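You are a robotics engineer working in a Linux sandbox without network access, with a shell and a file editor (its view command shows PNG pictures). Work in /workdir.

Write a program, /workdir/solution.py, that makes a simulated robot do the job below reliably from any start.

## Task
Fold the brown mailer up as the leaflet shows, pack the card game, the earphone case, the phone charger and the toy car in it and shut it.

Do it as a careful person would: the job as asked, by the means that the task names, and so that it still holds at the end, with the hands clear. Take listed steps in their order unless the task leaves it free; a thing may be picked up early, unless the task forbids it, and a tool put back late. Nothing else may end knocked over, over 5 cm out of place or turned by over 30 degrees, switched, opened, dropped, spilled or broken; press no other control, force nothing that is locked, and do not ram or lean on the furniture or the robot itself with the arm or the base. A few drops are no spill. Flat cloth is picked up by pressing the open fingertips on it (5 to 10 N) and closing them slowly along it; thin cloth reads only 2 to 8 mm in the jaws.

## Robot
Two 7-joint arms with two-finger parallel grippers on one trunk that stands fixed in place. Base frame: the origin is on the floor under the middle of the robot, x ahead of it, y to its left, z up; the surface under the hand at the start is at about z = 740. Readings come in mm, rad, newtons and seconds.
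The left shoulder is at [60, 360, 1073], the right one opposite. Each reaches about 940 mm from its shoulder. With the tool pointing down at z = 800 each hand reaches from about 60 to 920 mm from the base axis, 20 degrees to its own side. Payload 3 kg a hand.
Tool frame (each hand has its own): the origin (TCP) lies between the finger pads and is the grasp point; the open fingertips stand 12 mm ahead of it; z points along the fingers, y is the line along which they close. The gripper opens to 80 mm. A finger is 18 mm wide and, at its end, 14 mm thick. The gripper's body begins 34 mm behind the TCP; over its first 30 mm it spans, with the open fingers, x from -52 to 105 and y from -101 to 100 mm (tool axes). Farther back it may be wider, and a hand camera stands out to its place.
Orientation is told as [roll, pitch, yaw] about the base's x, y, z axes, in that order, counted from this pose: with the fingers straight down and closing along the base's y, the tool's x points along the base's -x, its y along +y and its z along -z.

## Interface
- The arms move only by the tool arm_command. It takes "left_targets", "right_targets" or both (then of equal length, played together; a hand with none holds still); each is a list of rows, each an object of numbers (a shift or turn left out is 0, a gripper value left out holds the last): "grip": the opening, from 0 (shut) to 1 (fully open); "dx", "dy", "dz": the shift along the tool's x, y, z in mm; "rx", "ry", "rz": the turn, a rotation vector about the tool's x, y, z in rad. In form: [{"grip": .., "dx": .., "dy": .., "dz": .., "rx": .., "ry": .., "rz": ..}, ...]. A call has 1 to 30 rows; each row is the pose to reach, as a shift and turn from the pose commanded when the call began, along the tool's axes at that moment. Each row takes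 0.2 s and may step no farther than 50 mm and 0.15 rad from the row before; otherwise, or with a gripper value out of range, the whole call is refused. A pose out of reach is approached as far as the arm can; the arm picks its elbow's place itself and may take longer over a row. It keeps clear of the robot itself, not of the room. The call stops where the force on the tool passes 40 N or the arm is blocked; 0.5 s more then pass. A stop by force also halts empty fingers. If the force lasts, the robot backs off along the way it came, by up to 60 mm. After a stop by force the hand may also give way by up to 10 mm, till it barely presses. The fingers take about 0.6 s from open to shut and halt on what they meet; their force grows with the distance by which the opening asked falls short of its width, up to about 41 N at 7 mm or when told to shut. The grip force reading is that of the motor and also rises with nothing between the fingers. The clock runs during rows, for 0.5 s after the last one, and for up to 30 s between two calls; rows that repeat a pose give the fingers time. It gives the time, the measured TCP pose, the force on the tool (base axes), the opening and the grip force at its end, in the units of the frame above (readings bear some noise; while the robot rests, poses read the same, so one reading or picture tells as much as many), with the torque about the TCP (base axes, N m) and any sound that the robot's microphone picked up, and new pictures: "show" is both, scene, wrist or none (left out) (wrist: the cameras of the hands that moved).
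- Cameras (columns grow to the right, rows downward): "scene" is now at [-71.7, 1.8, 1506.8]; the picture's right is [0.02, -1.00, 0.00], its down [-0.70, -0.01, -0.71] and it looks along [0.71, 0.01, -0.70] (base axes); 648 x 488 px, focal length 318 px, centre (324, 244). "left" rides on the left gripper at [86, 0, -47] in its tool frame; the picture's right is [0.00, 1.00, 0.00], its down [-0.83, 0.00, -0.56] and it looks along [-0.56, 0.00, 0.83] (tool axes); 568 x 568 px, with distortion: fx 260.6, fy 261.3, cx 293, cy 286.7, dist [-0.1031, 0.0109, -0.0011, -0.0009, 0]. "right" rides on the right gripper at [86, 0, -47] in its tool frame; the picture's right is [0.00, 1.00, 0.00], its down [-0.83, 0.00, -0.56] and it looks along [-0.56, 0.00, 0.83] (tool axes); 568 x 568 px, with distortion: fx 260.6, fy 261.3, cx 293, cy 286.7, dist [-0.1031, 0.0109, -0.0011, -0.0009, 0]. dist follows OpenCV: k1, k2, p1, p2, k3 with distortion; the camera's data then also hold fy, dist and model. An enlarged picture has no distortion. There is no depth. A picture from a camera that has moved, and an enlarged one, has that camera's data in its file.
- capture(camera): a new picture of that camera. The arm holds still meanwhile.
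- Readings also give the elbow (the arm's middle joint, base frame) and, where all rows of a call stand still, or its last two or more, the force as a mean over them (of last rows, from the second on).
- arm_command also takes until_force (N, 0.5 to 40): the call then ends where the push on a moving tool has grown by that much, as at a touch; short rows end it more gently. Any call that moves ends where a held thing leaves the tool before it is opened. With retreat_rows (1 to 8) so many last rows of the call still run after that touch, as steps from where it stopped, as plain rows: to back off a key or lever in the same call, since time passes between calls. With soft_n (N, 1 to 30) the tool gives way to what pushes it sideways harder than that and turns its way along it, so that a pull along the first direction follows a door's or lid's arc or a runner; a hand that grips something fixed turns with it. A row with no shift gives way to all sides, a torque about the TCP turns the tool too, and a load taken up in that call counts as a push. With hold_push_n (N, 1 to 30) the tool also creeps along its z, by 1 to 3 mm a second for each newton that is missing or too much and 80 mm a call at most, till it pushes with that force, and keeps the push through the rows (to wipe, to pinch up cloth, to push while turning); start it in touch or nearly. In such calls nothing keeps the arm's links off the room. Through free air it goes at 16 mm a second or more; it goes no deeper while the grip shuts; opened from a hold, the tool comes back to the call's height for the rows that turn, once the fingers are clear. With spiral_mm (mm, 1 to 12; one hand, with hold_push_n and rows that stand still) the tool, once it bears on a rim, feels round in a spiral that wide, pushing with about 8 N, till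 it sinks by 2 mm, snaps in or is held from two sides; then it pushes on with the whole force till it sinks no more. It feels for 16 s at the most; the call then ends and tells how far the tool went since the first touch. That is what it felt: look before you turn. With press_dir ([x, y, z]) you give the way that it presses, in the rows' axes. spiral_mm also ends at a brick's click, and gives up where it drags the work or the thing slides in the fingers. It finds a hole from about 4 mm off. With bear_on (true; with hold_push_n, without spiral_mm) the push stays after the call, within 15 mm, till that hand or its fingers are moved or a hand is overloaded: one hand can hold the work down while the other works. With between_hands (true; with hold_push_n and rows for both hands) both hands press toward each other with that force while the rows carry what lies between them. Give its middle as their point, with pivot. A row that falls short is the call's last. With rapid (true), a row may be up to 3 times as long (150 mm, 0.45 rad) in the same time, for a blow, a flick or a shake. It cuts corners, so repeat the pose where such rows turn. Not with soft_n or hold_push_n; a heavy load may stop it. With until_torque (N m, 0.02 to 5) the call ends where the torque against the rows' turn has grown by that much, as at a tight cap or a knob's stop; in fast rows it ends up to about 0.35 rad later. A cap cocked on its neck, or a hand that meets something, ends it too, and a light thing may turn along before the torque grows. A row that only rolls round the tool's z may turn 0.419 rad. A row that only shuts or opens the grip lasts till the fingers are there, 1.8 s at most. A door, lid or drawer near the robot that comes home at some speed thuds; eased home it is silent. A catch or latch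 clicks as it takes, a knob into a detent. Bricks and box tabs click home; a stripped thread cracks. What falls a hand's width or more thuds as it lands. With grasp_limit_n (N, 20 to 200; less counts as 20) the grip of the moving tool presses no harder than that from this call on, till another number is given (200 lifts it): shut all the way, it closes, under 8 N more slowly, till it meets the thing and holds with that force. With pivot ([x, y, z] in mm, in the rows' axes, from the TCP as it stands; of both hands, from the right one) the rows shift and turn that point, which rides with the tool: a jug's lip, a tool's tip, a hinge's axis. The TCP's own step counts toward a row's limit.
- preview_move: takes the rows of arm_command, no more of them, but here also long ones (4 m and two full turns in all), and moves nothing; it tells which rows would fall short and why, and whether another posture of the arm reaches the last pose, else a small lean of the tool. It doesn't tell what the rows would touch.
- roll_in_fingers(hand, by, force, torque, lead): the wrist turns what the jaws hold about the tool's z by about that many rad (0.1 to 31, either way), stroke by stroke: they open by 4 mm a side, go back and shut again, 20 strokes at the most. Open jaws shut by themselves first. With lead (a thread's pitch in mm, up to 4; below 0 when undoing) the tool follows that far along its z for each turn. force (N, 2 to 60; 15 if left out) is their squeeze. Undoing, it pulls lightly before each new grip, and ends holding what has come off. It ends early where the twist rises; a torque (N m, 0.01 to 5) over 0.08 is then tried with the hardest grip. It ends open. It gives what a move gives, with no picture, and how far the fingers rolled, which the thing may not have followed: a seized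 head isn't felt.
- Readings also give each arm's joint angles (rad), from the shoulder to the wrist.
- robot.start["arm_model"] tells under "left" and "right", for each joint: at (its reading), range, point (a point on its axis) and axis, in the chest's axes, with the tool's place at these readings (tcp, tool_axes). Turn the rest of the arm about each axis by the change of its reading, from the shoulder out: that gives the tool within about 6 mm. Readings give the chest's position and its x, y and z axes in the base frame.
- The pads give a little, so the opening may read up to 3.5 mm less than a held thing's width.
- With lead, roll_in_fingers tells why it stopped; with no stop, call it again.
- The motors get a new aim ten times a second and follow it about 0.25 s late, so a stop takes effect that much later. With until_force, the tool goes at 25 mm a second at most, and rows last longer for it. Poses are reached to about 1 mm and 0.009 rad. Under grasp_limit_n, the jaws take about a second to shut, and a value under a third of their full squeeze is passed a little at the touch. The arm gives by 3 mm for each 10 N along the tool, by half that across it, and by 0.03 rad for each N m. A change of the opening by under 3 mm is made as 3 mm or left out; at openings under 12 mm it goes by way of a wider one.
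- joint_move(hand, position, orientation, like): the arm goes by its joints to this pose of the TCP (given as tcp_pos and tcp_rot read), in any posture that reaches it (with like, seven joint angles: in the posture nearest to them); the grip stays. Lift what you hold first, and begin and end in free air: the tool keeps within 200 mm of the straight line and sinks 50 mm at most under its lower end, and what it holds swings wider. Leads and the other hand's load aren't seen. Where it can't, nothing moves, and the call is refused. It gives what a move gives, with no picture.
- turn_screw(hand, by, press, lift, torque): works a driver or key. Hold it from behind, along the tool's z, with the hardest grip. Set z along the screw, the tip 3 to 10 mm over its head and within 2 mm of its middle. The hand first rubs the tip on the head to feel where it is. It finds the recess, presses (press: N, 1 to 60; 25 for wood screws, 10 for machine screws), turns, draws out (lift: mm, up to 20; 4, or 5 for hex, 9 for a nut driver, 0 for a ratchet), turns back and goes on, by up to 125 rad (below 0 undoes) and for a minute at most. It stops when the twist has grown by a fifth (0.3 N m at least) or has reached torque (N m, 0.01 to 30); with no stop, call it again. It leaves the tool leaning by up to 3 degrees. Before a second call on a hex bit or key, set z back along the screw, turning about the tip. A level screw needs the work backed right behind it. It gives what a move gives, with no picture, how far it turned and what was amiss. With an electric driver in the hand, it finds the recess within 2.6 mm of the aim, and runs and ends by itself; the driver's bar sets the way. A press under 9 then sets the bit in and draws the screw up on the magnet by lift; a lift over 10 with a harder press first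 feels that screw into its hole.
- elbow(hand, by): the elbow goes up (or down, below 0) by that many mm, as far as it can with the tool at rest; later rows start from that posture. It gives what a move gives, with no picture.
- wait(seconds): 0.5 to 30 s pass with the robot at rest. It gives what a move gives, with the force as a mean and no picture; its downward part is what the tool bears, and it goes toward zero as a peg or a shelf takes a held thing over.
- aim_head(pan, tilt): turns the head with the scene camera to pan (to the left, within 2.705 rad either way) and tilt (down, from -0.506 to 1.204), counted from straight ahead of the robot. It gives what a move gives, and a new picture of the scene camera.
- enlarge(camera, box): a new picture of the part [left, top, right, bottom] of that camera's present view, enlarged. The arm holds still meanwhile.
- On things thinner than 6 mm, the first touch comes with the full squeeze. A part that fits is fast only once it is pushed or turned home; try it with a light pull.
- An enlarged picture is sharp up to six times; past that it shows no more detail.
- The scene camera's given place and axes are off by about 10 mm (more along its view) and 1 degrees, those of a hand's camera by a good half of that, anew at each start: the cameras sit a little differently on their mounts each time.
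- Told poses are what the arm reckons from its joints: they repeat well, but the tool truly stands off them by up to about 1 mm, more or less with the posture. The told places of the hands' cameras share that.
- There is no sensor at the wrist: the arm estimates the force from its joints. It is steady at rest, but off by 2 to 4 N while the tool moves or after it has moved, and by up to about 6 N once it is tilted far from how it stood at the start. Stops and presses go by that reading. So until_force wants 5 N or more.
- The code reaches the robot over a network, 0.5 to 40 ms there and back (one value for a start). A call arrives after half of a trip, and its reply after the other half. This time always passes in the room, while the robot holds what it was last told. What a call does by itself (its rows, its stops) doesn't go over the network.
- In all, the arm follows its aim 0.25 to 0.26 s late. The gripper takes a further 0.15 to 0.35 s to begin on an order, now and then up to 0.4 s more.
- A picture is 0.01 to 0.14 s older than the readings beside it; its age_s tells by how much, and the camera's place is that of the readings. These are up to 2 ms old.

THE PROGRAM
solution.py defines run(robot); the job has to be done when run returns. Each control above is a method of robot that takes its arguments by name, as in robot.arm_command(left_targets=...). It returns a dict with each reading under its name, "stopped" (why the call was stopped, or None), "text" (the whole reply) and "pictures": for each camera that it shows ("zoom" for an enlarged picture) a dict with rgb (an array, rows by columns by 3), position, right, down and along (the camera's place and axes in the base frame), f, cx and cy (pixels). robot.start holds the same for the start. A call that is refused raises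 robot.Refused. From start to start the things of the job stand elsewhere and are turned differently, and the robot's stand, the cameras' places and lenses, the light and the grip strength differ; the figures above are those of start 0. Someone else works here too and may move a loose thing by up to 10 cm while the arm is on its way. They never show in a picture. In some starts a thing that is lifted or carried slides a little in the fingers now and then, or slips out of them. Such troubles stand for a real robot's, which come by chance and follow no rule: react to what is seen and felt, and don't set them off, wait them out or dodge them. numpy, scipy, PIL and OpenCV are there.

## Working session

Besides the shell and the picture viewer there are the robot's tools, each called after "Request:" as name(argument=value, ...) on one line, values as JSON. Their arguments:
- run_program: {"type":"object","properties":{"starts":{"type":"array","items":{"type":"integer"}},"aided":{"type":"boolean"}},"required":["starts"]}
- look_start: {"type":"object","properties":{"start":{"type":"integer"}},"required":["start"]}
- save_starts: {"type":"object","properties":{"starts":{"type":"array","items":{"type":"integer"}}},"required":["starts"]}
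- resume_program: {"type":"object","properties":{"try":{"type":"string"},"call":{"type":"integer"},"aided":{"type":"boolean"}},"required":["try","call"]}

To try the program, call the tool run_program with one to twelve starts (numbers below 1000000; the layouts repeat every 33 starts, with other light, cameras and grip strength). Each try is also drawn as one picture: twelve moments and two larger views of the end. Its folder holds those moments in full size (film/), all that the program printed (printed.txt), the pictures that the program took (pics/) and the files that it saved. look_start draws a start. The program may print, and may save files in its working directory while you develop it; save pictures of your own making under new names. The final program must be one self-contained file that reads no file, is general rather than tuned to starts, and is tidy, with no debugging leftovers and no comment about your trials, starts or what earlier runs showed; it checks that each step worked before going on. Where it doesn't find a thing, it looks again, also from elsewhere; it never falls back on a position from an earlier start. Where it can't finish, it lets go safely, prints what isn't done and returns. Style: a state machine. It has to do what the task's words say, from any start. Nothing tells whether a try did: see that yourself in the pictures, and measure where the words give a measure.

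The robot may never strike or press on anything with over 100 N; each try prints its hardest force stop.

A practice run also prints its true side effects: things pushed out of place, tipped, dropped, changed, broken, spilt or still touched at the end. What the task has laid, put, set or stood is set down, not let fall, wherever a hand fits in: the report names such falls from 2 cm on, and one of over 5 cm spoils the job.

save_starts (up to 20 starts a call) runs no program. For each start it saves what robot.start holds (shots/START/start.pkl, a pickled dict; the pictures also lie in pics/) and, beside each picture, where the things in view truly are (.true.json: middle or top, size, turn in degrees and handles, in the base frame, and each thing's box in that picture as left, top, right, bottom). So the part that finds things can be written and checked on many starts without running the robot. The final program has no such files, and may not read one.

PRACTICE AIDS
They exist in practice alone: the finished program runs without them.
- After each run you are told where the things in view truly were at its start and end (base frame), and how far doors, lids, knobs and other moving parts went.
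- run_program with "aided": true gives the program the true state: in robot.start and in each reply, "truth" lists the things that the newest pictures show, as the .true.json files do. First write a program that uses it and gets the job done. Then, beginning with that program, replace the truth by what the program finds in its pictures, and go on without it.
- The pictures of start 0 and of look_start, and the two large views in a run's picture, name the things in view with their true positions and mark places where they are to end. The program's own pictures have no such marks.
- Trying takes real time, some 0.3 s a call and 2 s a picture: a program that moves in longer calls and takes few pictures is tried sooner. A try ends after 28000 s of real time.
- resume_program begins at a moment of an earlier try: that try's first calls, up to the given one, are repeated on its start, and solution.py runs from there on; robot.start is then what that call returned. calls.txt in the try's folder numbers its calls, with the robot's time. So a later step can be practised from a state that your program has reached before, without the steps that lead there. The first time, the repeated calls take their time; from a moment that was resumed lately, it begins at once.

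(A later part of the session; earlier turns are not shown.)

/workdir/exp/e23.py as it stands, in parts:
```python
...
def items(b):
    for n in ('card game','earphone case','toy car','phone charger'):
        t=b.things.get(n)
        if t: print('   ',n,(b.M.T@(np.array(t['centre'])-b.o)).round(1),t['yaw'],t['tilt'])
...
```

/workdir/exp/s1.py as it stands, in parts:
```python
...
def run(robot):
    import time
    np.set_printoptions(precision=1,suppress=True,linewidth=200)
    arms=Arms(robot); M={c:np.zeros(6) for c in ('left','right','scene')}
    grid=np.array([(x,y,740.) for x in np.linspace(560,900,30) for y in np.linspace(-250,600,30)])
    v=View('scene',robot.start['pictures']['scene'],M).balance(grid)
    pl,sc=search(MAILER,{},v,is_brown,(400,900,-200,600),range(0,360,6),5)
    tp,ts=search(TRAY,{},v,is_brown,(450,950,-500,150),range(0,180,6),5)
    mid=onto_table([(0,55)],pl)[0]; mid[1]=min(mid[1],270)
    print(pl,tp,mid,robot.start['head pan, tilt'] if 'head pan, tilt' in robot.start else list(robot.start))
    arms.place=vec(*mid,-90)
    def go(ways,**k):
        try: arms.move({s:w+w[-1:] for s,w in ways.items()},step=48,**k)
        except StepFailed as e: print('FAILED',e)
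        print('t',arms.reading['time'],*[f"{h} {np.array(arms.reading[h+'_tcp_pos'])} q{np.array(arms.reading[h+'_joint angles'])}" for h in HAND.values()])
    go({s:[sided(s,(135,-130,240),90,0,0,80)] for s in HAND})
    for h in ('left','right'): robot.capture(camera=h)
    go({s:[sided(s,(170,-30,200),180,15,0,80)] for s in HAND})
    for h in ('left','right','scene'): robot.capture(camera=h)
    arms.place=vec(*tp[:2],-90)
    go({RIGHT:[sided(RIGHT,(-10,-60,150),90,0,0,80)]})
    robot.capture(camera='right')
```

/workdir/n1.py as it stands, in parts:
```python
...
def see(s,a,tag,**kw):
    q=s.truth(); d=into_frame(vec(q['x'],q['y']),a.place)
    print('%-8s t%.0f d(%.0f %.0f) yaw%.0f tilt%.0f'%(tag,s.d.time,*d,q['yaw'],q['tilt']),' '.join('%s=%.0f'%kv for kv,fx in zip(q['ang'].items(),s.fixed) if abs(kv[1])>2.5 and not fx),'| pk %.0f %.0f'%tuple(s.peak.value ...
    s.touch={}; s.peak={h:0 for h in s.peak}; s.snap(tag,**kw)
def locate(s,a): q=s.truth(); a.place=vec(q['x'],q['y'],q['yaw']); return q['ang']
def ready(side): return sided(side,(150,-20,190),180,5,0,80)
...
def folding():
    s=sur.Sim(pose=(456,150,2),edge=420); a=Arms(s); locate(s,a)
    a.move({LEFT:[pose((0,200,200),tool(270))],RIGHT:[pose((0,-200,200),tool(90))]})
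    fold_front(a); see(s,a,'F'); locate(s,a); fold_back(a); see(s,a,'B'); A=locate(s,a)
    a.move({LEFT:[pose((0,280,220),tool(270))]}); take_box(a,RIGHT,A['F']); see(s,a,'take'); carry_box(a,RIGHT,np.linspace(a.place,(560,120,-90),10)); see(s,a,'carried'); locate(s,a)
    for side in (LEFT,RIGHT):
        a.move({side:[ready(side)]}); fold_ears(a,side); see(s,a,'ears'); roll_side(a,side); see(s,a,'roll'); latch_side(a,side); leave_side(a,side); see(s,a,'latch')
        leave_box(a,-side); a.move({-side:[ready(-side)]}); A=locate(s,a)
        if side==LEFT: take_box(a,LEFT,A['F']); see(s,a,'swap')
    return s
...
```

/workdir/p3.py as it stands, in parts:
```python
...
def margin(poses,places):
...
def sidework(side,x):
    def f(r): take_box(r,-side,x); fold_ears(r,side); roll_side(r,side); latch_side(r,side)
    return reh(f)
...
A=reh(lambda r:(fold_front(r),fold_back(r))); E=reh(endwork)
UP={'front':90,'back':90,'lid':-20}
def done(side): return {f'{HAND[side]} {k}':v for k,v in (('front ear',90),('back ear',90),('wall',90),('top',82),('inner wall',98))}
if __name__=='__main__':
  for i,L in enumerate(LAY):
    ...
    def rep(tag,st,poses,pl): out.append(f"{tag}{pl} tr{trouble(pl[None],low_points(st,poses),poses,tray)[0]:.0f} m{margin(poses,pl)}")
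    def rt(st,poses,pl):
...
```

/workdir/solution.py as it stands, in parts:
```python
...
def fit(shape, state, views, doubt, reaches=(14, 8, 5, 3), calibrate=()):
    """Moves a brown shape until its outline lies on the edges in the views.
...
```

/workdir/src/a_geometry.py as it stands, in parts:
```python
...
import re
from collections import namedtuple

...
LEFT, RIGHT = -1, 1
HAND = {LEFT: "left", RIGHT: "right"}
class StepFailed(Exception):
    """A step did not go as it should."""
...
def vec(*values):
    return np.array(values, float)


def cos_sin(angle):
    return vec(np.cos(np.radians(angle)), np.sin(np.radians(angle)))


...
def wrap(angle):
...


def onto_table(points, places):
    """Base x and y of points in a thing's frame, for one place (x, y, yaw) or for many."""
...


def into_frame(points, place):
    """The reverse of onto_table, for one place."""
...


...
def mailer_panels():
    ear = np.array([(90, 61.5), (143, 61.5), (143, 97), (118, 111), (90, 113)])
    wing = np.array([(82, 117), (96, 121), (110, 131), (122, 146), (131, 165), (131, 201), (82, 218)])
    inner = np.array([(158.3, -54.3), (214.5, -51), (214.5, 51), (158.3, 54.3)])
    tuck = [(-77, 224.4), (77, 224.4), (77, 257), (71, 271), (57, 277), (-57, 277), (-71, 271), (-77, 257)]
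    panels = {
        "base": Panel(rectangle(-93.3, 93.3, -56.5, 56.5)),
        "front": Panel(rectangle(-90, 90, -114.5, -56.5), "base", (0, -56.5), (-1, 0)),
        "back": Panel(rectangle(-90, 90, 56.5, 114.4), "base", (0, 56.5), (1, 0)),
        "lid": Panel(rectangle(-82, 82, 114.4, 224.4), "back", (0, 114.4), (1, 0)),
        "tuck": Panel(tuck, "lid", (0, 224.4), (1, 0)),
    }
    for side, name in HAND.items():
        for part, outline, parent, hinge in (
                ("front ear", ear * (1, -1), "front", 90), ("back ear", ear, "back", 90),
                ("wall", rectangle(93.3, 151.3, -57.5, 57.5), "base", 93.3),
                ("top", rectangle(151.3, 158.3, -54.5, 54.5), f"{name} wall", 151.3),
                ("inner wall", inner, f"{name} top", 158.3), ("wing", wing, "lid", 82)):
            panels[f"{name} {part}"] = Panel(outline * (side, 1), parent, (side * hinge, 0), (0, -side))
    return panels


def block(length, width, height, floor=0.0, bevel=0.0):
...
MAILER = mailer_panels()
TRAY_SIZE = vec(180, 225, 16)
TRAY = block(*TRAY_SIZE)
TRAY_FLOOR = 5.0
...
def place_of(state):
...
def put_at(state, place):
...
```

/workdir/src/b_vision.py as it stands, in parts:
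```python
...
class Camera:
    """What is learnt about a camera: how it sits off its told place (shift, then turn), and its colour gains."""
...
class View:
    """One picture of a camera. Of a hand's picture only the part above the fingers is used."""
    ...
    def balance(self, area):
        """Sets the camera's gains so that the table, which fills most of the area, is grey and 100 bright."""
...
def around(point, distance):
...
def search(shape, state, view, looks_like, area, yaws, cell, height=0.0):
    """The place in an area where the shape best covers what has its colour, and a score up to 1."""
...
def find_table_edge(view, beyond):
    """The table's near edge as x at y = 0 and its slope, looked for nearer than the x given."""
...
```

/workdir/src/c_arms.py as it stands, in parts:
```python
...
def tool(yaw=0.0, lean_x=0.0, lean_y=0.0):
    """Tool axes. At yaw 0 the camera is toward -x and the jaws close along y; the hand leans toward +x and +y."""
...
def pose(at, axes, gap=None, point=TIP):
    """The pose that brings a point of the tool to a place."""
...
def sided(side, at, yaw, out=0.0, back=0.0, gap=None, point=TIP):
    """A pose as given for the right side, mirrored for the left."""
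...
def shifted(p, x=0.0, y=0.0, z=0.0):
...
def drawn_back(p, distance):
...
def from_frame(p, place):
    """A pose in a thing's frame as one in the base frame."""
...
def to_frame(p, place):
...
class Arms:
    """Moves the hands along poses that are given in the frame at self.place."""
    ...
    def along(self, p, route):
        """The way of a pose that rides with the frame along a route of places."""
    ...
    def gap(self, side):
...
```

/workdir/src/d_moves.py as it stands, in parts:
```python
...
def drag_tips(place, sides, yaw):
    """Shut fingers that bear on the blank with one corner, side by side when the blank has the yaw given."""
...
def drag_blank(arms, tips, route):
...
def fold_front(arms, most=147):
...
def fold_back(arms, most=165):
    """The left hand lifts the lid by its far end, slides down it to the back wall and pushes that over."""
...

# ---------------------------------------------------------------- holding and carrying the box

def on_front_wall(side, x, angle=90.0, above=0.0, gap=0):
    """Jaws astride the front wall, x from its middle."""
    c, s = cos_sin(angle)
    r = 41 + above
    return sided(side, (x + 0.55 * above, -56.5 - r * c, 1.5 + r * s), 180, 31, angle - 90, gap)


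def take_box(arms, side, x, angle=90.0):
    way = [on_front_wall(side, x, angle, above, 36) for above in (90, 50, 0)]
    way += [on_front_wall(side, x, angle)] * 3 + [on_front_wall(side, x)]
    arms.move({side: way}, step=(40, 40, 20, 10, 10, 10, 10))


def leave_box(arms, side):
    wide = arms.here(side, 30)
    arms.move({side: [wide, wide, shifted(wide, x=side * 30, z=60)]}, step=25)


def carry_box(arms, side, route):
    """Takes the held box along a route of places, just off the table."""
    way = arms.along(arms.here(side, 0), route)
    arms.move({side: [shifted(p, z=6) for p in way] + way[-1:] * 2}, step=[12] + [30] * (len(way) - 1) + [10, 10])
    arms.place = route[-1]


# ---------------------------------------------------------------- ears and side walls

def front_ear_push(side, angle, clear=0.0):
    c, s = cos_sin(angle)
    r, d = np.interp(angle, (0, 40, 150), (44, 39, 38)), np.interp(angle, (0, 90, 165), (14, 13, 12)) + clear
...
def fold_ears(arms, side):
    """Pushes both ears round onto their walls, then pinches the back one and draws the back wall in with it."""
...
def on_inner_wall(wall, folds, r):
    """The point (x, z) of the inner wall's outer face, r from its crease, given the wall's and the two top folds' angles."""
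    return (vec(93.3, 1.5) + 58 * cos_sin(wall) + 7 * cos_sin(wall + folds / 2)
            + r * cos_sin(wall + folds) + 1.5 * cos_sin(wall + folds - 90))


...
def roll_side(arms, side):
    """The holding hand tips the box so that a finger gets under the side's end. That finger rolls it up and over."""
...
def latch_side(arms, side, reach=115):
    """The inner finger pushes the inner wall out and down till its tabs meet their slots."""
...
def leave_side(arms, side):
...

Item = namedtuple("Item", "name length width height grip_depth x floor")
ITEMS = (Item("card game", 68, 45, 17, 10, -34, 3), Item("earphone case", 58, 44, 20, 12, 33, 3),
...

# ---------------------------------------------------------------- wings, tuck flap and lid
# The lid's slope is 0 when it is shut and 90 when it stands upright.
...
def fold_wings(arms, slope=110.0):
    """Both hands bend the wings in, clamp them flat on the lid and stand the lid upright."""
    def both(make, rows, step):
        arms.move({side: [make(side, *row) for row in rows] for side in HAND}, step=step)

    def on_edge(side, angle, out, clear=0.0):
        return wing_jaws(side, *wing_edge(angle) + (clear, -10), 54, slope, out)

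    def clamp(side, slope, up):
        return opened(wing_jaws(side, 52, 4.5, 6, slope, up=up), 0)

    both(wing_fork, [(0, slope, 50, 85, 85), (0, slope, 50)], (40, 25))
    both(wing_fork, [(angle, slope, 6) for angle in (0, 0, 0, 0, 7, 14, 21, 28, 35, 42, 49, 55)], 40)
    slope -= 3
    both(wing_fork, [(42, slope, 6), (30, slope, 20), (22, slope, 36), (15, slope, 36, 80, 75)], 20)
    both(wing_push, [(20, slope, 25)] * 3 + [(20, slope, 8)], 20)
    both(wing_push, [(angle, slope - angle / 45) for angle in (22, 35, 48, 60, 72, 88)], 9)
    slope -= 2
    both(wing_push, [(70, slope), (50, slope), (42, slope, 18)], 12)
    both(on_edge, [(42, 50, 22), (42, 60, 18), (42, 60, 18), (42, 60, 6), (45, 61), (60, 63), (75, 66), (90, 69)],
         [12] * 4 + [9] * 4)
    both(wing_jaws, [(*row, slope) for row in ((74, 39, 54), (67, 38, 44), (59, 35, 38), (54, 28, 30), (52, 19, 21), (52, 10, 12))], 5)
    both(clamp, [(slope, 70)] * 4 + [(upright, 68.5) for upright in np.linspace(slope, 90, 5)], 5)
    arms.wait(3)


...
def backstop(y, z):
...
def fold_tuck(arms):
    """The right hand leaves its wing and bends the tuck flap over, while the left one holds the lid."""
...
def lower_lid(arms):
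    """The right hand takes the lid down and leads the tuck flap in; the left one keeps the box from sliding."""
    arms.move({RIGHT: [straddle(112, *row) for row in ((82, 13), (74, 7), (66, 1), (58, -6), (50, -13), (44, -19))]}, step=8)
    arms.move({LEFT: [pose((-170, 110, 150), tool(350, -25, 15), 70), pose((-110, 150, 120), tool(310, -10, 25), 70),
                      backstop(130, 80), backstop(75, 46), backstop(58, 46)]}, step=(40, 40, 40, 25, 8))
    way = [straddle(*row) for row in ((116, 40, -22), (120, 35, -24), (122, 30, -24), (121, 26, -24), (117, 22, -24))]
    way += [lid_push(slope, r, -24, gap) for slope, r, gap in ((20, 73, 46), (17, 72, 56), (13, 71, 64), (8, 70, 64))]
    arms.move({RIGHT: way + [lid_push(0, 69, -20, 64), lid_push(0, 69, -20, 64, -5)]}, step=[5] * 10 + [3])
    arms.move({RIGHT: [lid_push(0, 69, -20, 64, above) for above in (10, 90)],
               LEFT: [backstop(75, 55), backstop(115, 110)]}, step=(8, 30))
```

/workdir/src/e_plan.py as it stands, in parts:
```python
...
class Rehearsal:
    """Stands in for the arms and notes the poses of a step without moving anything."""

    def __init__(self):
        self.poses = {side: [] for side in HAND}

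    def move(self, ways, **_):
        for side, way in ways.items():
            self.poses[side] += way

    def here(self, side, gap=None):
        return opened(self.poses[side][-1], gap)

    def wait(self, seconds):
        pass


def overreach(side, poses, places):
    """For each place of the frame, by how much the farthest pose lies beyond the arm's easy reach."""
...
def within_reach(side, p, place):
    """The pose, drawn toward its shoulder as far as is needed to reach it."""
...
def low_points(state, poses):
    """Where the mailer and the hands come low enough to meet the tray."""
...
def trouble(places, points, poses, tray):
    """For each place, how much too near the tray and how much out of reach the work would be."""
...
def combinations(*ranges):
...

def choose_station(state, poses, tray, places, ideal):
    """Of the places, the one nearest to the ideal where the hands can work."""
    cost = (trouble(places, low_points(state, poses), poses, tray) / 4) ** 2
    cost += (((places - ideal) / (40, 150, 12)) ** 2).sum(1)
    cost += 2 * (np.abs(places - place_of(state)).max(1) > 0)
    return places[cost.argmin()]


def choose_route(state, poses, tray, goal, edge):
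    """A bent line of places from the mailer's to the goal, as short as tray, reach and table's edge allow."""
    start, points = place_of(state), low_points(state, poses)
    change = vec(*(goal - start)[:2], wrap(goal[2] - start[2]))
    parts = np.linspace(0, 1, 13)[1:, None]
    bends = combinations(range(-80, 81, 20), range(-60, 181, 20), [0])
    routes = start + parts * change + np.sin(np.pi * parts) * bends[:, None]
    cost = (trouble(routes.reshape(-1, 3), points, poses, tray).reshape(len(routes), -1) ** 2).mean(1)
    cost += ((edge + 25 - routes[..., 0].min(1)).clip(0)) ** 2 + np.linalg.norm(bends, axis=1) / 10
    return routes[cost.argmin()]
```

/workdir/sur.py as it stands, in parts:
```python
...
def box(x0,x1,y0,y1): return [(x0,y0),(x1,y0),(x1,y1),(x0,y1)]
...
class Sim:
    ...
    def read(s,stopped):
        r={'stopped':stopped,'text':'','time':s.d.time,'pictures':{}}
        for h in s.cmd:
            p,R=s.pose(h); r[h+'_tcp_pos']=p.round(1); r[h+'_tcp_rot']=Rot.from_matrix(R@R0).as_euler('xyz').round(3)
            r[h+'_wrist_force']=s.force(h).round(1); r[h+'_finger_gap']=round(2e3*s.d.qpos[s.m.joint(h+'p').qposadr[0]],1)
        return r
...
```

```bash
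cd /workdir && python - <<'E'
p='src/d_moves.py'; s=open(p).read()
old=s[s.index('# ---------------------------------------------------------------- holding and'):s.index('# ---------------------------------------------------------------- ears')]
s=s.replace(old,'''# ---------------------------------------------------------------- holding and carrying the box

Grip = namedtuple("Grip", "side x lean")


def on_front_wall(grip, angle=90.0, above=0.0, gap=0):
    """Jaws astride the front wall, x from its middle, with the hand leaning out to its own side."""
    c, s = cos_sin(angle)
    x, r = grip.x + above * np.tan(np.radians(grip.lean)), 41 + above
    return sided(grip.side, (x, -56.5 - r * c, 1.5 + r * s), 180, grip.lean, angle - 90, gap)


def take_box(arms, grip, angle=90.0):
    way = [on_front_wall(grip, angle, above, 36) for above in (90, 50, 0)]
    way += [on_front_wall(grip, angle)] * 3 + [on_front_wall(grip)]
    arms.move({grip.side: way}, step=(40, 40, 20, 10, 10, 10, 10))


def leave_box(arms, grip):
    wide = arms.here(grip.side, 30)
    arms.move({grip.side: [wide, wide, wide, drawn_back(wide, 65)]}, step=25)


def carry_box(arms, grip, route):
    """Takes the held box along a route of places, just off the table."""
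    way = arms.along(arms.here(grip.side, 0), route)
    arms.move({grip.side: [shifted(p, z=4) for p in way] + way[-1:] * 2}, step=[12] + [30] * (len(way) - 1) + [10, 10])
    arms.place = route[-1]


''')
s=s.replace('''pose((-110, 150, 120), tool(310, -10, 25), 70),
                      backstop(130, 80), backstop(75, 46), backstop(58, 46)]}''','''pose((-130, 105, 100), tool(300, -10, 20), 70),
                      shifted(backstop(80, 55), x=-25), backstop(72, 46), backstop(58, 46)]}''')
s=s.replace("LEFT: [backstop(75, 55), backstop(115, 110)]}","LEFT: [backstop(70, 55), pose((-70, 85, 110), tool(270, -10, 22), 70)]}")
open(p,'w').write(s)
p='src/e_plan.py'; s=open(p).read()
s=s.replace("- 685","- 700")
open(p,'w').write(s)
p='p3.py'; s=open(p).read()
s=s.replace("take_box(r,-side,x)","take_box(r,Grip(-side,x,31))")
old=s[s.index("    def rt("):]
s=s.replace(old,'''    def rt(st,pl):
        if np.abs(pl-place_of(st)).max()<1: return
        best=None
        for h in HAND:
            poses={h:[on_front_wall(Grip(h,30,4))]}; r=choose_route(st,poses,tray,pl,e); tr=trouble(r,low_points(st,poses),poses,tray).max()-h*.1
            if best is None or tr<best[0]: best=tr,h,r,poses
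        out.append(f"~{HAND[best[1]][0]}{best[0]:.0f} {margin(best[3],np.vstack([place_of(st),best[2][2::3]]))}")
    pl=choose_station(st,A,tray,combinations([e+33],range(0,400,10),[2]),(e+33,140,2)); rep('A',st,A,pl); st=put_at(UP,pl)
    for holder,x in ((RIGHT,69),(LEFT,57)):
        W=sidework(-holder,x); P=np.vstack([combinations(range(e+62,e+160,10),range(0,400,10),range(-140,-55,5)),place_of(st)])
        P=P[onto_table(MAILER['base'].outline,P)[...,0].min(1)>e+4]
        pl=choose_station(st,W,tray,P,(570,100,-90-6*holder)); rt(st,pl); rep(HAND[-holder][0].upper(),st,W,pl); st=put_at(dict(st,**done(-holder)),pl)
    pl=choose_station(st,E,tray,np.vstack([P,pl]),(570,100,-92)); rt(st,pl); rep('E',st,E,pl)
    print(i,e,' '.join(out),flush=True)
''')
open(p,'w').write(s)
p='n1.py'; s=open(p).read()
old=s[s.index("    a.move({LEFT:[pose((0,280,220)"):s.index("if __name__")]
s=s.replace(old,'''    a.move({LEFT:[pose((0,280,220),tool(270))]}); g=Grip(RIGHT,30,4); take_box(a,g,A['F']); see(s,a,'take'); carry_box(a,g,np.linspace(a.place,(560,120,-90),10)); see(s,a,'carried'); leave_box(a,g); A=locate(s,a)
    for side,x in ((LEFT,69),(RIGHT,57)):
        a.move({k:[ready(k)] for k in HAND}); g=Grip(-side,x,31); take_box(a,g,A['F']); see(s,a,'take'); fold_ears(a,side); see(s,a,'ears'); roll_side(a,side); see(s,a,'roll'); latch_side(a,side); leave_side(a,side); see(s,a,'latch')
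        leave_box(a,g); A=locate(s,a)
    return s
''')
open(p,'w').write(s)
E
(python p3.py > o1.txt &  python n1.py e > o2.txt; python n1.py f >> o2.txt; wait); cat o1.txt o2.txt
```

```text
0 528 A[561. 140.   2.] tr0 m0.8/0.8 ~r3 0.9 L[590. 130. -90.] tr0 m0.8/1.1 ~r-0 0.8 R[590. 240. -90.] tr0 m1.2/0.6 ~r-0 0.8 E[590. 100. -90.] tr0 m0.5/0.6
1 428 A[461. 140.   2.] tr0 m0.5/0.2 ~r-0 1.0 L[570. 160. -95.] tr0 m0.8/1.0 ~r-0 0.7 R[560. 280. -90.] tr1 m1.1/0.6 ~r-0 0.7 E[570. 100. -90.] tr0 m0.7/0.7
2 428 A[461. 140.   2.] tr0 m0.5/0.2 ~r2 1.0 L[570. 130. -95.] tr0 m0.8/0.8 ~r-0 0.9 R[560. 240. -90.] tr0 m1.1/0.7 ~r-0 0.9 E[570. 100. -90.] tr0 m0.7/0.7
3 428 A[461. 140.   2.] tr0 m0.5/0.2 ~r-0 1.1 L[570. 100. -95.] tr0 m0.7/0.9 R[570. 100. -95.] tr2 m1.2/0.2 E[570. 100. -95.] tr0 m0.6/0.8
4 428 A[461. 140.   2.] tr0 m0.5/0.2 ~r1 1.1 L[570. 100. -95.] tr0 m0.7/0.9 ~r-0 0.9 R[560. 230. -90.] tr0 m1.1/0.7 ~r-0 0.9 E[570. 100. -90.] tr0 m0.7/0.7
5 428 A[461. 140.   2.] tr0 m0.5/0.2 ~r3 0.9 L[570. 230. -95.] tr0 m0.3/0.9 ~r-0 0.5 R[ 550.  310. -100.] tr0 m1.2/0.3 ~r-0 0.5 E[570. 110. -90.] tr0 m0.7/0.7
6 478 A[511. 140.   2.] tr0 m0.7/0.3 ~r-0 1.0 L[570. 100. -95.] tr0 m0.7/0.9 ~r-0 1.0 R[570. 170. -85.] tr0 m1.1/0.8 ~r-0 1.0 E[570. 100. -90.] tr0 m0.7/0.7
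7 528 A[561. 260.   2.] tr0 m0.9/0.4 ~l11 1.1 L[600. 140. -95.] tr0 m0.8/1.0 ~r7 1.0 R[590.  40. -90.] tr7 m1.1/0.7 ~r2 1.1 E[590. 100. -90.] tr0 m0.5/0.6
8 478 A[511. 140.   2.] tr0 m0.7/0.3 ~r2 0.9 L[ 560.  180. -100.] tr0 m0.8/0.8 ~r-0 0.5 R[550. 310. -90.] tr0 m1.1/0.4 ~r-0 0.5 E[570. 120. -90.] tr0 m0.7/0.6
9 478 A[511. 140.   2.] tr0 m0.7/0.3 ~r12 0.7 L[570. 100. -95.] tr0 m0.7/0.9 ~r-0 0.8 R[550. 250. -95.] tr1 m1.1/0.3 ~r0 0.8 E[570. 100. -90.] tr0 m0.7/0.7
10 478 A[511. 270.   2.] tr0 m0.9/0.6 ~l2 0.8 L[ 560.  260. -100.] tr1 m0.8/0.9 ~r-0 0.3 R[ 580.  290. -120.] tr9 m1.1/0.2 ~r-0 0.3 E[550. 200. -95.] tr0 m0.8/0.5
11 428 A[461. 140.   2.] tr0 m0.5/0.2 ~r-0 1.1 L[570. 100. -95.] tr0 m0.7/0.9 ~r-0 1.0 R[560. 190. -85.] tr0 m1.0/0.7 ~r-0 1.0 E[570. 100. -90.] tr0 m0.7/0.7
12 428 A[461. 140.   2.] tr0 m0.5/0.2 ~r-0 0.9 L[570. 200. -95.] tr0 m0.8/0.9 ~r-0 0.5 R[530. 330. -85.] tr0 m1.0/0.3 ~r-0 0.5 E[570. 100. -90.] tr0 m0.7/0.7
13 478 A[511. 140.   2.] tr0 m0.7/0.3 ~r2 0.9 L[ 570.  190. -100.] tr1 m0.9/0.9 ~r-0 0.5 R[540. 320. -90.] tr0 m1.1/0.4 ~r-0 0.5 E[570. 120. -90.] tr0 m0.7/0.6
14 428 A[461. 140.   2.] tr0 m0.5/0.2 ~r2 1.0 L[ 560.  160. -100.] tr0 m0.9/0.8 ~r-0 0.7 R[550. 290. -90.] tr0 m1.1/0.5 ~r-0 0.7 E[570. 100. -90.] tr0 m0.7/0.7
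15 428 A[461. 140.   2.] tr0 m0.5/0.2 ~r-0 0.9 L[570. 190. -95.] tr0 m0.9/1.0 ~r-0 0.5 R[530. 330. -85.] tr0 m1.0/0.3 ~r-0 0.5 E[570. 100. -90.] tr0 m0.7/0.7
16 428 A[461. 230.   2.] tr0 m0.6/0.2 ~l2 0.8 L[ 560.  330. -100.] tr0 m0.9/0.8 ~l0 1.1 R[ 530.  300. -115.] tr0 m1.2/0.2 ~r-0 0.6 E[540. 220. -95.] tr0 m0.8/0.4
17 428 A[461. 140.   2.] tr0 m0.5/0.2 ~r2 1.0 L[570.  90. -95.] tr0 m0.8/0.8 ~r-0 0.9 R[560. 230. -85.] tr0 m1.1/0.7 ~r-0 0.9 E[570. 100. -90.] tr0 m0.7/0.7
18 428 A[461. 140.   2.] tr0 m0.5/0.2 ~r0 1.0 L[570. 160. -95.] tr0 m0.8/1.0 ~r-0 0.6 R[570. 280. -90.] tr1 m1.1/0.5 ~r-0 0.6 E[570. 100. -90.] tr0 m0.7/0.7
19 428 A[461. 140.   2.] tr0 m0.5/0.2 ~r-0 1.0 L[570. 140. -95.] tr0 m0.7/0.9 ~r-0 0.7 R[570. 270. -85.] tr0 m1.1/0.5 ~r-0 0.7 E[570. 100. -90.] tr0 m0.7/0.7
wings    t28 d(-3 -2) yaw-90 tilt0 Lw=180 Rw=180 | pk 7 7
tuck     t40 d(-3 -2) yaw-90 tilt0 tuck=110 Lw=104 Rw=102 | pk 10 9
shut     t54 d(-2 -2) yaw-90 tilt0 lid=92 tuck=88 Lw=104 Rw=101 | pk 7 9
F        t20 d(-0 1) yaw2 tilt0 F=82 | pk 23 6
B        t52 d(3 -12) yaw2 tilt0 F=79 B=87 lid=-12 | pk 20 27 L.box>tuck:8 L.box>lid:3 L.box>Lw:2 R.pilot>tuck:2 R.box>lid:6 R.palm>F:0 R.box>tuck:5
take     t59 d(0 0) yaw2 tilt0 F=90 B=86 lid=-12 | pk 0 7
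carried  t64 d(-1 -0) yaw-89 tilt0 F=90 B=70 lid=-17 | pk 0 6
take     t70 d(2 2) yaw-91 tilt0 F=90 B=69 lid=-17 | pk 0 10
ears     t91 d(-1 1) yaw-90 tilt0 F=89 B=83 lid=-16 LFe=92 LBe=84 | pk 11 8
roll     t102 d(-0 0) yaw-90 tilt0 F=90 B=84 lid=-13 LFe=91 LBe=91 Lo=90 Lt=90 Li=90 | pk 15 9 L
latch    t107 d(-3 0) yaw-89 tilt0 F=90 B=84 lid=-12 LFe=90 LBe=90 Lo=90 Lt=90 Li=90 | pk 27 19 L.palm>Lt:8 L
take     t116 d(-1 1) yaw-88 tilt0 F=90 B=84 lid=-12 LFe=90 LBe=90 Lo=90 Lt=90 Li=90 | pk 8 12 L
ears     t136 d(1 4) yaw-88 tilt0 F=88 B=90 lid=-19 LFe=90 LBe=89 Lo=90 Lt=90 Li=90 RFe=92 RBe=90 Rw=3 | pk 22 22 R.box>Rw:7 R.box>lid:1 L
roll     t146 d(-0 2) yaw-89 tilt0 F=89 B=89 lid=-19 LFe=90 LBe=89 Lo=90 Lt=90 Li=90 RFe=90 RBe=90 Ro=90 Rt=90 Ri=90 Rw=3 | pk 17 14 R L
latch    t152 d(2 2) yaw-89 tilt0 F=89 B=88 lid=-18 LFe=90 LBe=89 Lo=90 Lt=90 Li=90 RFe=90 RBe=90 Ro=90 Rt=90 Ri=90 Rw=3 | pk 22 32 R.palm>Rt:10 R L
```

```bash
cd /workdir && python - <<'E'
p='src/d_moves.py'; s=open(p).read()
old=s[s.index('Item = namedtuple'):s.index('# ---------------------------------------------------------------- wings')]
s=s.replace(old,'''Item = namedtuple("Item", "name looks_like length width height bevel grip_depth x floor")
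ITEMS = (Item("card game", is_green, 68, 45, 17, 0, 10, -34, 3),
         Item("earphone case", blackness, 58, 44, 20, 4.5, 12, 33, 3),
         Item("toy car", is_red, 70, 30, 19, 4, 15, -34, 20),
         Item("phone charger", whiteness, 46, 36, 20, 2.5, 15, 33, 23))
CARRY_HEIGHT = 100.0


def on_item(item, floor, above, gap=None):
    """Jaws astride the item, in its own frame."""
    return pose((0, 0, floor + item.height - item.grip_depth + above), tool(), gap)


def pick_item(arms, item, floor):
    arms.move({RIGHT: [on_item(item, floor, item.grip_depth + 9, item.width + 10)]}, step=30)
    if arms.move({RIGHT: [on_item(item, floor, 0)]}, step=8, until_force=9):
        raise StepFailed(f"a finger came down on something beside the {item.name}")
    arms.move({RIGHT: [on_item(item, floor, 0, 0)]}, grasp_limit_n=25)
    if abs(arms.gap(RIGHT) - item.width) > 7:
        raise StepFailed(f"the fingers did not close on the {item.name}")
    arms.move({RIGHT: [on_item(item, floor, above) for above in (15, 35)]}, step=(8, 20))


def in_box(item, above, gap=None):
    """The held item over its place. For the lower layer the hand leans so that it clears the side wall."""
    lean = -6 * np.sign(item.x) if item.floor < 10 else 0
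    return pose((item.x, 2, item.floor + item.height / 2 + above), tool(90, lean), gap,
                (0, 0, 12 - item.grip_depth + item.height / 2))


def round_the_lid(far, height, gap=None):
    """The way from a point beside the box to its open top, in front of the lid and its wing."""
    x, y = far[:2]
    points = [(x, y)] + ([(max(0.8 * x, 240), -10)] if y > -10 else []) + [(min(x, 200), min(0.5 * y, -10))]
    return [pose((*point, z), tool(90), gap) for point, z in zip(points, np.linspace(height, 75, len(points)))]


def put_item(arms, item):
    arms.move({RIGHT: [in_box(item, 14)]}, step=25)
    arms.move({RIGHT: [in_box(item, -2)]}, step=5, until_force=7)
    if arms.here(RIGHT).position[2] - in_box(item, 0).position[2] > 10:
        raise StepFailed(f"the {item.name} met something above its place")
    wide = arms.here(RIGHT, item.width + 8)
    arms.move({RIGHT: [wide, wide, wide, drawn_back(wide, 25), in_box(item, 110 - item.floor)]}, step=(10, 10, 10, 12, 30))


''')
s=s.replace('''    both(wing_fork, [(0, slope, 50, 85, 85), (0, slope, 50)], (40, 25))''','''    both(sided, [((200, 50, 190), 180, 25, 10, 50)], 45)
    both(wing_fork, [(0, slope, 50, 85, 85), (0, slope, 50)], (40, 25))''')
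s=s.replace('''def take_box(arms, grip, angle=90.0):
    way = [on_front_wall(grip, angle, above, 36) for above in (90, 50, 0)]
    way += [on_front_wall(grip, angle)] * 3 + [on_front_wall(grip)]
    arms.move({grip.side: way}, step=(40, 40, 20, 10, 10, 10, 10))
''','''def take_box(arms, grip, angle=90.0):
    way = [on_front_wall(grip, angle, above, grip.opening) for above in (90, 40, 0)]
    way += [on_front_wall(grip, angle)] * 3 + [on_front_wall(grip)]
    arms.move({grip.side: way}, step=(45, 40, 20, 10, 10, 10, 10))
''').replace('"side x lean"','"side x lean opening"').replace("wide = arms.here(grip.side, 30)","wide = arms.here(grip.side, min(grip.opening, 30))")
open(p,'w').write(s)
p='src/e_plan.py'; s=open(p).read()
s=s.replace('''def choose_station(state, poses, tray, places, ideal):
    """Of the places, the one nearest to the ideal where the hands can work."""
    cost = (trouble(places, low_points(state, poses), poses, tray) / 4) ** 2
    cost += (((places - ideal) / (40, 150, 12)) ** 2).sum(1)
    cost += 2 * (np.abs(places - place_of(state)).max(1) > 0)
    return places[cost.argmin()]
''','''def choose_station(state, poses, tray, places, ideal, keep_free=np.zeros((0, 2))):
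    """Of the places, the one nearest to the ideal where the hands can work. Staying put is worth something."""
    cost = (trouble(places, np.vstack([low_points(state, poses), keep_free]), poses, tray) / 4) ** 2
    cost += (((places - ideal) / (40, 150, 12)) ** 2).sum(1)
    cost += 3 * (places != place_of(state)).any(1)
    return places[cost.argmin()]
''')
s=s.replace('''    return routes[cost.argmin()]''','''    return routes[cost.argmin()], cost.min()''')
s=s.replace('''    """A bent line of places from the mailer's to the goal, as short as tray, reach and table's edge allow."""''','''    """A bent line of places from the mailer's to the goal, as short as tray, reach and edge allow, and its cost."""''')
s=s.replace('''    def __init__(self):
        self.poses = {side: [] for side in HAND}
''','''    def __init__(self, *steps):
        self.poses = {side: [] for side in HAND}
        for step, *arguments in steps:
            step(self, *arguments)
''').replace("notes the poses of a step without moving anything","notes the poses of some steps without moving anything")
open(p,'w').write(s)
E
cat > src/f_job.py <<'E'


# ---------------------------------------------------------------- the job

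LOOK_HEIGHT = 250.0
TABLE_AREA = (400, 900, -200, 600)
TRAY_AREA = (430, 950, -520, 200)
OVERHANG = 33.0


def both_sides(part, value):
    return {f"{name} {part}": value for name in HAND.values()}


def side_up(side):
    angles = {"front ear": 90, "back ear": 90, "wall": 90, "top": 82, "inner wall": 98}
    return {f"{HAND[side]} {part}": angle for part, angle in angles.items()}


class Job:
    """The state machine. Each state does one step, checks it and names the state that follows."""

    TO_DO = {"survey": "finding the mailer", "align": "laying the blank at the table's edge",
             "front": "folding the front wall", "back": "folding the back wall",
             "left_side": "folding the left side", "right_side": "folding the right side",
             "pack": "packing the four things", "shut": "shutting the lid"}
    TRIES = 4

    def __init__(self, robot):
        self.robot, self.arms = robot, Arms(robot)
        self.cameras = {name: Camera(name) for name in ("left", "right", "scene")}
        self.mailer = self.tray = self.edge = None
        self.loose = {}
        self.seen, self.packed = {}, 0

    def run(self):
        state, failures = "survey", Counter()
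        while state != "done":
            step = state, self.packed
            try:
                if failures[step] and state != "survey":
                    self.look()
                state = getattr(self, state)()
            except (StepFailed, self.robot.Refused) as error:
                print(f"Trouble with {self.TO_DO[state]}: {error}")
                self.let_go()
                failures[step] += 1
                if failures[step] == self.TRIES:
                    names = list(self.TO_DO)
                    print("Not done:", ", ".join(self.TO_DO[name] for name in names[names.index(state):]))
                    return
        print("The mailer is folded, packed and shut.")

    # ------------------------------------------------------------ getting about

    def go(self, targets, over=0.0):
        """Takes hands to poses in the base frame, by way of a height where one is given."""
        arms, ways = self.arms, {}
        for side, target in targets.items():
            begin, end = arms.here(side), to_frame(target, arms.place)
            ways[side] = [shifted(p, z=max(over - p.position[2], 0)) for p in (begin, end) if over] + [end, end]
        arms.move(ways, step=48)

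    def lookout(self, side, middle, out=150.0, height=LOOK_HEIGHT):
        """A pose beside a point from which the hand's camera looks across it."""
        place = vec(np.clip(middle[0] - 20, 520, 680), middle[1], -90)
        return from_frame(within_reach(side, sided(side, (out, 0, height), 180, 12, 0, 80), place), place)

    def clear_height(self):
        return LOOK_HEIGHT - 15 if "back" in self.mailer else 0.0

    def let_go(self):
        """Opens the jaws a little and draws both hands back."""
        for side in HAND:
            wide = self.arms.here(side, min(self.arms.gap(side) + 12, 80))
            way = [wide] * 3 + [drawn_back(wide, 60)] * bool(wide.position[2] < LOOK_HEIGHT - 30)
            try:
                self.arms.move({side: way}, step=15)
            except (StepFailed, self.robot.Refused) as error:
                print(f"The {HAND[side]} hand could not draw back: {error}")

    # ------------------------------------------------------------ looking

    def view(self, name):
        return View(self.cameras[name], self.robot.capture(camera=name)["pictures"][name])

    def middle(self):
        return onto_table([(0, 20 if "back" in self.mailer else 55)], place_of(self.mailer))[0]

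    def look(self, *other_shapes):
        """Measures the mailer with both hands' cameras. It may be as expected or folded like one of the others."""
        for out, height in ((150, LOOK_HEIGHT), (210, 330), (150, LOOK_HEIGHT)):
            self.go({side: self.lookout(side, self.middle(), out, height) for side in HAND}, self.clear_height())
            if self.measure([self.view(name) for name in HAND.values()], other_shapes):
                return
            place, score = search(MAILER, self.mailer, self.view("scene"), is_brown, TABLE_AREA, range(0, 360, 6), 5)
            if score > 0.4:
                self.mailer = put_at(self.mailer, place)
        raise StepFailed("the mailer is not to be seen")

    def measure(self, views, other_shapes=()):
        doubt = dict(self.loose, x=15, y=15, yaw=6)
        yaws = self.mailer["yaw"] + np.arange(-40, 41, 4)
        found = max((search(MAILER, self.mailer, view, is_brown, around(place_of(self.mailer), 130), yaws, 4)
                     for view in views), key=lambda pair: pair[1])[0]
        guesses = [self.mailer, put_at(self.mailer, found)] + [dict(self.mailer, **shape) for shape in other_shapes]
        best = max((fit(MAILER, guess, views, doubt) for guess in guesses), key=lambda result: result.share)
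        if best.share < 0.4 or max(best.spread["x"], best.spread["y"]) > 3:
            return False
        self.mailer = best.state
        self.arms.place = place_of(best.state)
        return True

    def find_tray(self):
        place, score = search(TRAY, {}, self.view("scene"), is_brown, TRAY_AREA, range(0, 180, 4), 4, 12)
        if score > 0.5 and np.linalg.norm(place[:2] - self.middle()) > 170:
            self.tray = place

    def find_blank(self):
        """Finds the blank roughly with the head's camera, which looks about if need be."""
        pan, tilt = self.robot.start["head pan, tilt"]
        view = self.view("scene")
        for next_pan in (0.3, -0.2, 0.7, pan):
            view.balance((560, 900, -250, 600))
            place, score = search(MAILER, {}, view, is_brown, TABLE_AREA, range(0, 360, 6), 5)
            if score > 0.4:
                return place
            self.go({side: self.lookout(side, (540, 0), 450) for side in HAND})
            view = View(self.cameras["scene"], self.robot.aim_head(pan=next_pan, tilt=tilt)["pictures"]["scene"])
        raise StepFailed("the blank is not to be seen")

    def survey(self):
        """Sees the blank from four sides. Its known outline then tells how the cameras sit on their mounts."""
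        place = self.find_blank()
        self.mailer = put_at({}, place)
        frame = vec(np.clip(self.middle()[0], 600, 720), min(self.middle()[1], 270), -90)
        self.go({side: from_frame(sided(side, (135, -130, 240), 90, 0, 0, 80), frame) for side in HAND})
        views = [self.view(name) for name in HAND.values()]
        for view in views:
            view.balance((place[0] - 100, place[0] + 220, place[1] - 450, place[1] + 450))
        self.go({side: self.lookout(side, self.middle(), 170, 200) for side in HAND})
        views += [self.view(name) for name in HAND.values()]
        places = np.array([search(MAILER, {}, view, is_brown, around(place, 150), place[2] + np.arange(-30, 31, 3), 4)[0]
                           for view in views])
        places[:, 2] = place[2] + wrap(places[:, 2] - place[2])
        if np.ptp(places, axis=0).max() > 40:
            raise StepFailed("the pictures do not agree on where the blank is")
        hands = [self.cameras[name] for name in HAND.values()]
        result = fit(MAILER, put_at({}, np.median(places, 0)), views, dict(x=20, y=20, yaw=5), (16, 10, 6, 4, 3, 3), hands)
        edges = [edge for view in views[:2] if (edge := find_table_edge(view, result.state["x"] + 20))]
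        if result.share < 0.55 or not edges:
            raise StepFailed("the blank's outline or the table's edge is unclear")
        self.mailer, self.edge = result.state, np.mean(edges, 0)
        self.calibrate_head()
        self.find_tray()
        if self.tray is None:
            self.robot.aim_head(pan=-0.2, tilt=self.robot.start["head pan, tilt"][1])
            raise StepFailed("the tray is not to be seen")
        return "align"

    def calibrate_head(self):
        view = self.view("scene")
        yaws = self.mailer["yaw"] + np.arange(-6, 7, 3)
        place, _ = search(MAILER, {}, view, is_brown, around(place_of(self.mailer), 90), yaws, 4)
        view.camera.mount[:3] += view.axes @ vec(*(place_of(self.mailer) - place)[:2], 0)
        fit(MAILER, self.mailer, [view], dict(x=0.1), (6, 4, 3, 3), [view.camera])

    # ------------------------------------------------------------ moving the mailer

    def edge_at(self, y):
        return self.edge[0] + self.edge[1] * y

    def edge_station(self):
        """Where the blank's left part hangs over the table's edge, and whether it lies there."""
        yaw = 2 - np.degrees(self.edge[1])
        places = np.array([(self.edge_at(y) + OVERHANG, y, yaw) for y in range(0, 400, 10)])
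        poses = Rehearsal((fold_front,), (fold_back,)).poses
        station = choose_station(put_at({}, (0, 0, 0)), poses, self.tray, places, (places[0, 0], 150, yaw))
        return station, (np.abs(place_of(self.mailer) - station) < (7, 18, 2.5)).all()

    def bring(self, poses, ideal_yaw, keep_free=np.zeros((0, 2)), yaws=range(-135, -55, 5)):
        """Carries the box to a place on the table where these poses can be taken."""
        self.find_tray()
        edge = self.edge_at(200)
        places = np.vstack([combinations(edge + np.arange(62, 160, 10), range(0, 400, 10), yaws), place_of(self.mailer)])
        places = places[onto_table(MAILER["base"].outline, places)[..., 0].min(1) > edge]
        self.carry(choose_station(self.mailer, poses, self.tray, places, (570, 100, ideal_yaw), keep_free))

    def carry(self, station):
        arms = self.arms
        for _ in range(3):
            if (np.abs(place_of(self.mailer) - station) < (6, 12, 4)).all():
                return
            grips = [Grip(side, 0, 4, 16) if self.packed else Grip(side, 30, 4, 36) for side in (RIGHT, LEFT)]
            routes = [choose_route(self.mailer, {grip.side: [on_front_wall(grip)]}, self.tray, station, self.edge_at(200))
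                      for grip in grips]
            choice = int(routes[1][1] + 5 < routes[0][1])
            grip, route = grips[choice], routes[choice][0]
            farthest = grip.side * np.min(grip.side * -np.r_[route[:, 1], self.mailer["y"]] * -1)
            self.go({-grip.side: self.lookout(-grip.side, (560, farthest), 310)})
            self.go({grip.side: from_frame(on_front_wall(grip, 90, 180, grip.opening), arms.place)})
            self.hold(grip)
            carry_box(arms, grip, route)
            self.mailer = put_at(self.mailer, route[-1])
            leave_box(arms, grip)
            self.look()

    def hold(self, grip):
        take_box(self.arms, grip, self.mailer["front"])
        if self.arms.gap(grip.side) > 8:
            raise StepFailed("the jaws did not close on the front wall")

    def align(self):
        """Slides the flat blank to the table's edge with the fingertips, in as many goes as it takes."""
        for _ in range(7):
            station, there = self.edge_station()
            if there:
                return "front"
            place = place_of(self.mailer)
            change = np.clip(wrap(station[2] - place[2]), -60, 60)
            goal = vec(station[0] + 0.7 * max(abs(station[2] - place[2]) - 25, 0), station[1], place[2] + change)
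            tips = drag_tips(place, list(HAND), place[2] + change / 2)
            if overreach(RIGHT, [tips[RIGHT]], place)[0] > 0:
                tips, goal = drag_tips(place, [LEFT], place[2]), vec(station[0] + 30, station[1] + 30, place[2])
                self.go({RIGHT: self.lookout(RIGHT, goal, 310)})
            route, _ = choose_route(self.mailer, {side: [tip] for side, tip in tips.items()}, self.tray, goal, self.edge_at(200))
            self.arms.place = place
            drag_blank(self.arms, tips, route)
            self.mailer = put_at(self.mailer, route[-1])
            self.look()
        raise StepFailed("the blank does not follow the fingers")

    # ------------------------------------------------------------ folding

    def front(self):
        self.loose.update(both_sides("front ear", 15), front=12)
        fold_front(self.arms)
        self.mailer.update(both_sides("front ear", -15), front=82)
        self.look({"front": 45}, dict(both_sides("front ear", 0), front=0))
        if self.mailer["front"] < 68:
            raise StepFailed("the front wall does not stay up")
        return "back"

    def back(self):
        self.loose.update(both_sides("back ear", 15), **both_sides("wing", 5), back=10, lid=12, tuck=8)
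        fold_back(self.arms)
        self.mailer.update(both_sides("back ear", -28), back=90, lid=-18)
        self.look({"back": 65}, dict(both_sides("back ear", 0), back=0, lid=0))
        if self.mailer["back"] < 72:
            raise StepFailed("the back wall does not stay up")
        return "left_side"

    def left_side(self):
        self.fold_side(LEFT, Grip(RIGHT, 69, 31, 36))
        return "right_side"

    def right_side(self):
        self.fold_side(RIGHT, Grip(LEFT, 57, 31, 36))
        return "pack"

    def fold_side(self, side, grip):
        arms = self.arms
        self.bring(Rehearsal((take_box, grip), (fold_ears, side), (roll_side, side), (latch_side, side)).poses, -90 + 6 * side)
        self.hold(grip)
        fold_ears(arms, side)
        arms.clicks = 0
        roll_side(arms, side)
        for reach in (115, 119, 123):
            if arms.clicks < 2:
                latch_side(arms, side, reach)
        leave_side(arms, side)
        leave_box(arms, grip)
        if not arms.clicks:
            raise StepFailed("the tabs did not click into their slots")
        self.mailer.update(side_up(side), front=90, back=90)
        self.loose.update(front=2, back=2)
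        for part in side_up(side):
            self.loose.pop(part, None)
        self.look()

    # ------------------------------------------------------------ packing and shutting

    def floor_at(self, place):
        return TRAY_FLOOR if (np.abs(into_frame(place, self.tray)) < TRAY_SIZE[:2] / 2).all() else 0.0

    def spot(self, item, view, area, floor):
        """The item's place in an area of a view, or None."""
        shape = block(item.length, item.width, item.height, floor, item.bevel)
        place, score = search(shape, {}, view, item.looks_like, area, range(0, 180, 10), 2.5, floor + item.height)
        place, _ = search(shape, {}, view, item.looks_like, around(place, 6), place[2] + np.arange(-12, 13, 2), 0.8,
                          floor + item.height)
        return vec(place[0], place[1], (place[2] + 55) % 180 - 55) if score > 0.42 else None

    def look_for(self, item):
        """Looks over the tray, and if the item is not there, over the table between tray and box."""
        for middle, reach in ((self.tray[:2], 110), (self.tray[:2], 220), ((self.tray[:2] + self.middle()) / 2, 200)):
            frame = vec(*middle, 0)
            self.go({RIGHT: from_frame(within_reach(RIGHT, pose((-30, 0, 235), tool(), 80), frame), frame)}, LOOK_HEIGHT)
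            view = self.view("right")
            self.seen = {other.name: self.spot(other, view, around(middle, reach), TRAY_FLOOR) for other in ITEMS[self.packed:]}
            if self.seen[item.name] is not None:
                return
        raise StepFailed(f"the {item.name} is not to be seen")

    def close_in(self, item):
        """Hovers over the item until a picture shows it right under the fingers. Returns its floor."""
        for _ in range(5):
            if self.seen.get(item.name) is None:
                self.look_for(item)
            place = self.seen.pop(item.name)
            floor = self.floor_at(place)
            self.go({RIGHT: from_frame(on_item(item, floor, CARRY_HEIGHT, item.width + 10), place)})
            found = self.seen[item.name] = self.spot(item, self.view("right"), around(place, 70), floor)
            if found is not None and np.linalg.norm(found[:2] - place[:2]) < 15 and abs(wrap(2 * (found[2] - place[2]))) < 40:
                self.arms.place = vec(*found[:2], place[2] + wrap(2 * (found[2] - place[2])) / 2)
                del self.seen[item.name]
                return floor
        raise StepFailed(f"the {item.name} does not stay in sight")

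    def pack(self):
        arms, item = self.arms, ITEMS[self.packed]
        if not self.packed:
            behind_lid = combinations(np.linspace(-170, 170, 7), np.linspace(-100, 400, 9))
            self.bring({RIGHT: [in_box(each, 80) for each in ITEMS]}, -92, behind_lid, range(-115, 1, 5))
        self.go({LEFT: self.lookout(LEFT, self.middle(), 240)})
        floor = self.close_in(item)
        pick_item(arms, item, floor)
        arms.place = place_of(self.mailer)
        arms.move({RIGHT: round_the_lid(arms.here(RIGHT).position, 50) + [in_box(item, 75 - item.floor)]}, step=35)
        if arms.gap(RIGHT) < item.width - 8:
            raise StepFailed(f"the {item.name} slipped out of the fingers")
        put_item(arms, item)
        views = [self.view(name) for name in HAND.values()]
        self.measure(views)
        target = onto_table([(item.x, 2)], arms.place)[0]
        if self.spot(item, views[1], around(target, 15), item.floor) is None:
            raise StepFailed(f"the {item.name} is not at its place in the box")
        self.packed += 1
        if self.packed == len(ITEMS):
            arms.move({RIGHT: [arms.here(RIGHT)]}, grasp_limit_n=200)
            self.look()
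            return "shut"
        following = self.seen.get(ITEMS[self.packed].name)
        way = round_the_lid(into_frame(self.tray if following is None else following, arms.place), 0)
        arms.move({RIGHT: [p._replace(position=vec(*p.position[:2], 125)) for p in way[:0:-1]]}, step=48)
        return "pack"

    def shut(self):
        self.bring(Rehearsal((fold_wings,), (fold_tuck,), (lower_lid,)).poses, -92)
        fold_wings(self.arms, 180 - self.mailer["back"] - self.mailer["lid"])
        fold_tuck(self.arms)
        lower_lid(self.arms)
        self.mailer.update(both_sides("wing", 100), lid=90, tuck=90)
        self.look({"lid": 70}, {"lid": 40})
        if self.mailer["lid"] < 84:
            raise StepFailed("the lid does not stay shut")
        return "done"


def run(robot):
    Job(robot).run()
E
sed -i 's/^from collections import namedtuple/from collections import Counter, namedtuple/' src/a_geometry.py
python - <<'E'
p='/workdir/src/f_job.py'; s=open(p).read()
s=s.replace("farthest = grip.side * np.min(grip.side * -np.r_[route[:, 1], self.mailer[\"y\"]] * -1)","farthest = grip.side * np.max(grip.side * np.r_[route[:, 1], self.mailer[\"y\"]])")
open(p,'w').write(s)
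E
sed -n 1,200p sur.py | grep -n "def \|class " ; head -c 1500 runs/037_start0/calls.txt; cat runs/037_start0/pics/002_left.json | head -c 700
```

```text
6:def mir(P,sx=1,sy=1): return [(x*sx,y*sy) for x,y in P]
7:def box(x0,x1,y0,y1): return [(x0,y0),(x1,y0),(x1,y1),(x0,y1)]
21:def f(a): return ' '.join('%.6g'%v for v in np.ravel(a))
22:def xml(P):
24:    def panel(n):
66:class Sim:
67:    class Refused(Exception): pass
68:    def __init__(s,**kw):
79:    def place(s,h,p,R):
82:    def setang(s,**a):
85:    def erect(s,lid=-21,**kw):
91:    def ang(s): return {n:s.d.qpos[a]/D for n,a in zip(PAN,s.adr)}
92:    def pose(s,n='base'):
94:    def force(s,h):
104:    def tick(s,goal,n=1,sense=False):
125:    def read(s,stopped):
131:    def arm_command(s,left_targets=None,right_targets=None,until_force=None,show=None,grasp_limit_n=None,**kw):
162:    def wait(s,seconds): s.tick(s.cmd,int(seconds*100)); return s.read(None)
163:    def image(s,az,el,dist,at=(0,30,50),size=(400,300),fov=.42):
183:    def hulls(s):
194:    def snap(s,tag='',**kw):
196:    def film(s,cols=4,out='/workdir/pics/m.png'):
199:    def state(s): return pickle.dumps((s.d.qpos.copy(),s.d.qvel.copy(),s.d.ctrl.copy(),s.d.time,s.m.qpos_spring.copy(),s.d.eq_active.copy(),s.cmd,s.aim,s.g,s.latched,s.rest,s.span))
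200:    def restore(s,b):
1 2.8 s arm_command
2 2.8 s capture
3 2.8 s capture
4 6.2 s arm_command
5 6.2 s capture
6 6.3 s capture
7 6.3 s capture
8 9.7 s arm_command
9 9.7 s capture
{"position": [507.5, 404.6, 1039.2], "right": [-0.0009, 1.0, -0.0007], "down": [0.8268, 0.001, 0.5625], "along": [0.5625, -0.0, -0.8268], "f": 260.6, "cx": 293.0, "cy": 286.7, "fy": 261.3, "dist": [-0.1031, 0.0109, -0.0011, -0.0009, 0], "model": "radial", "age_s": 0.04}
```

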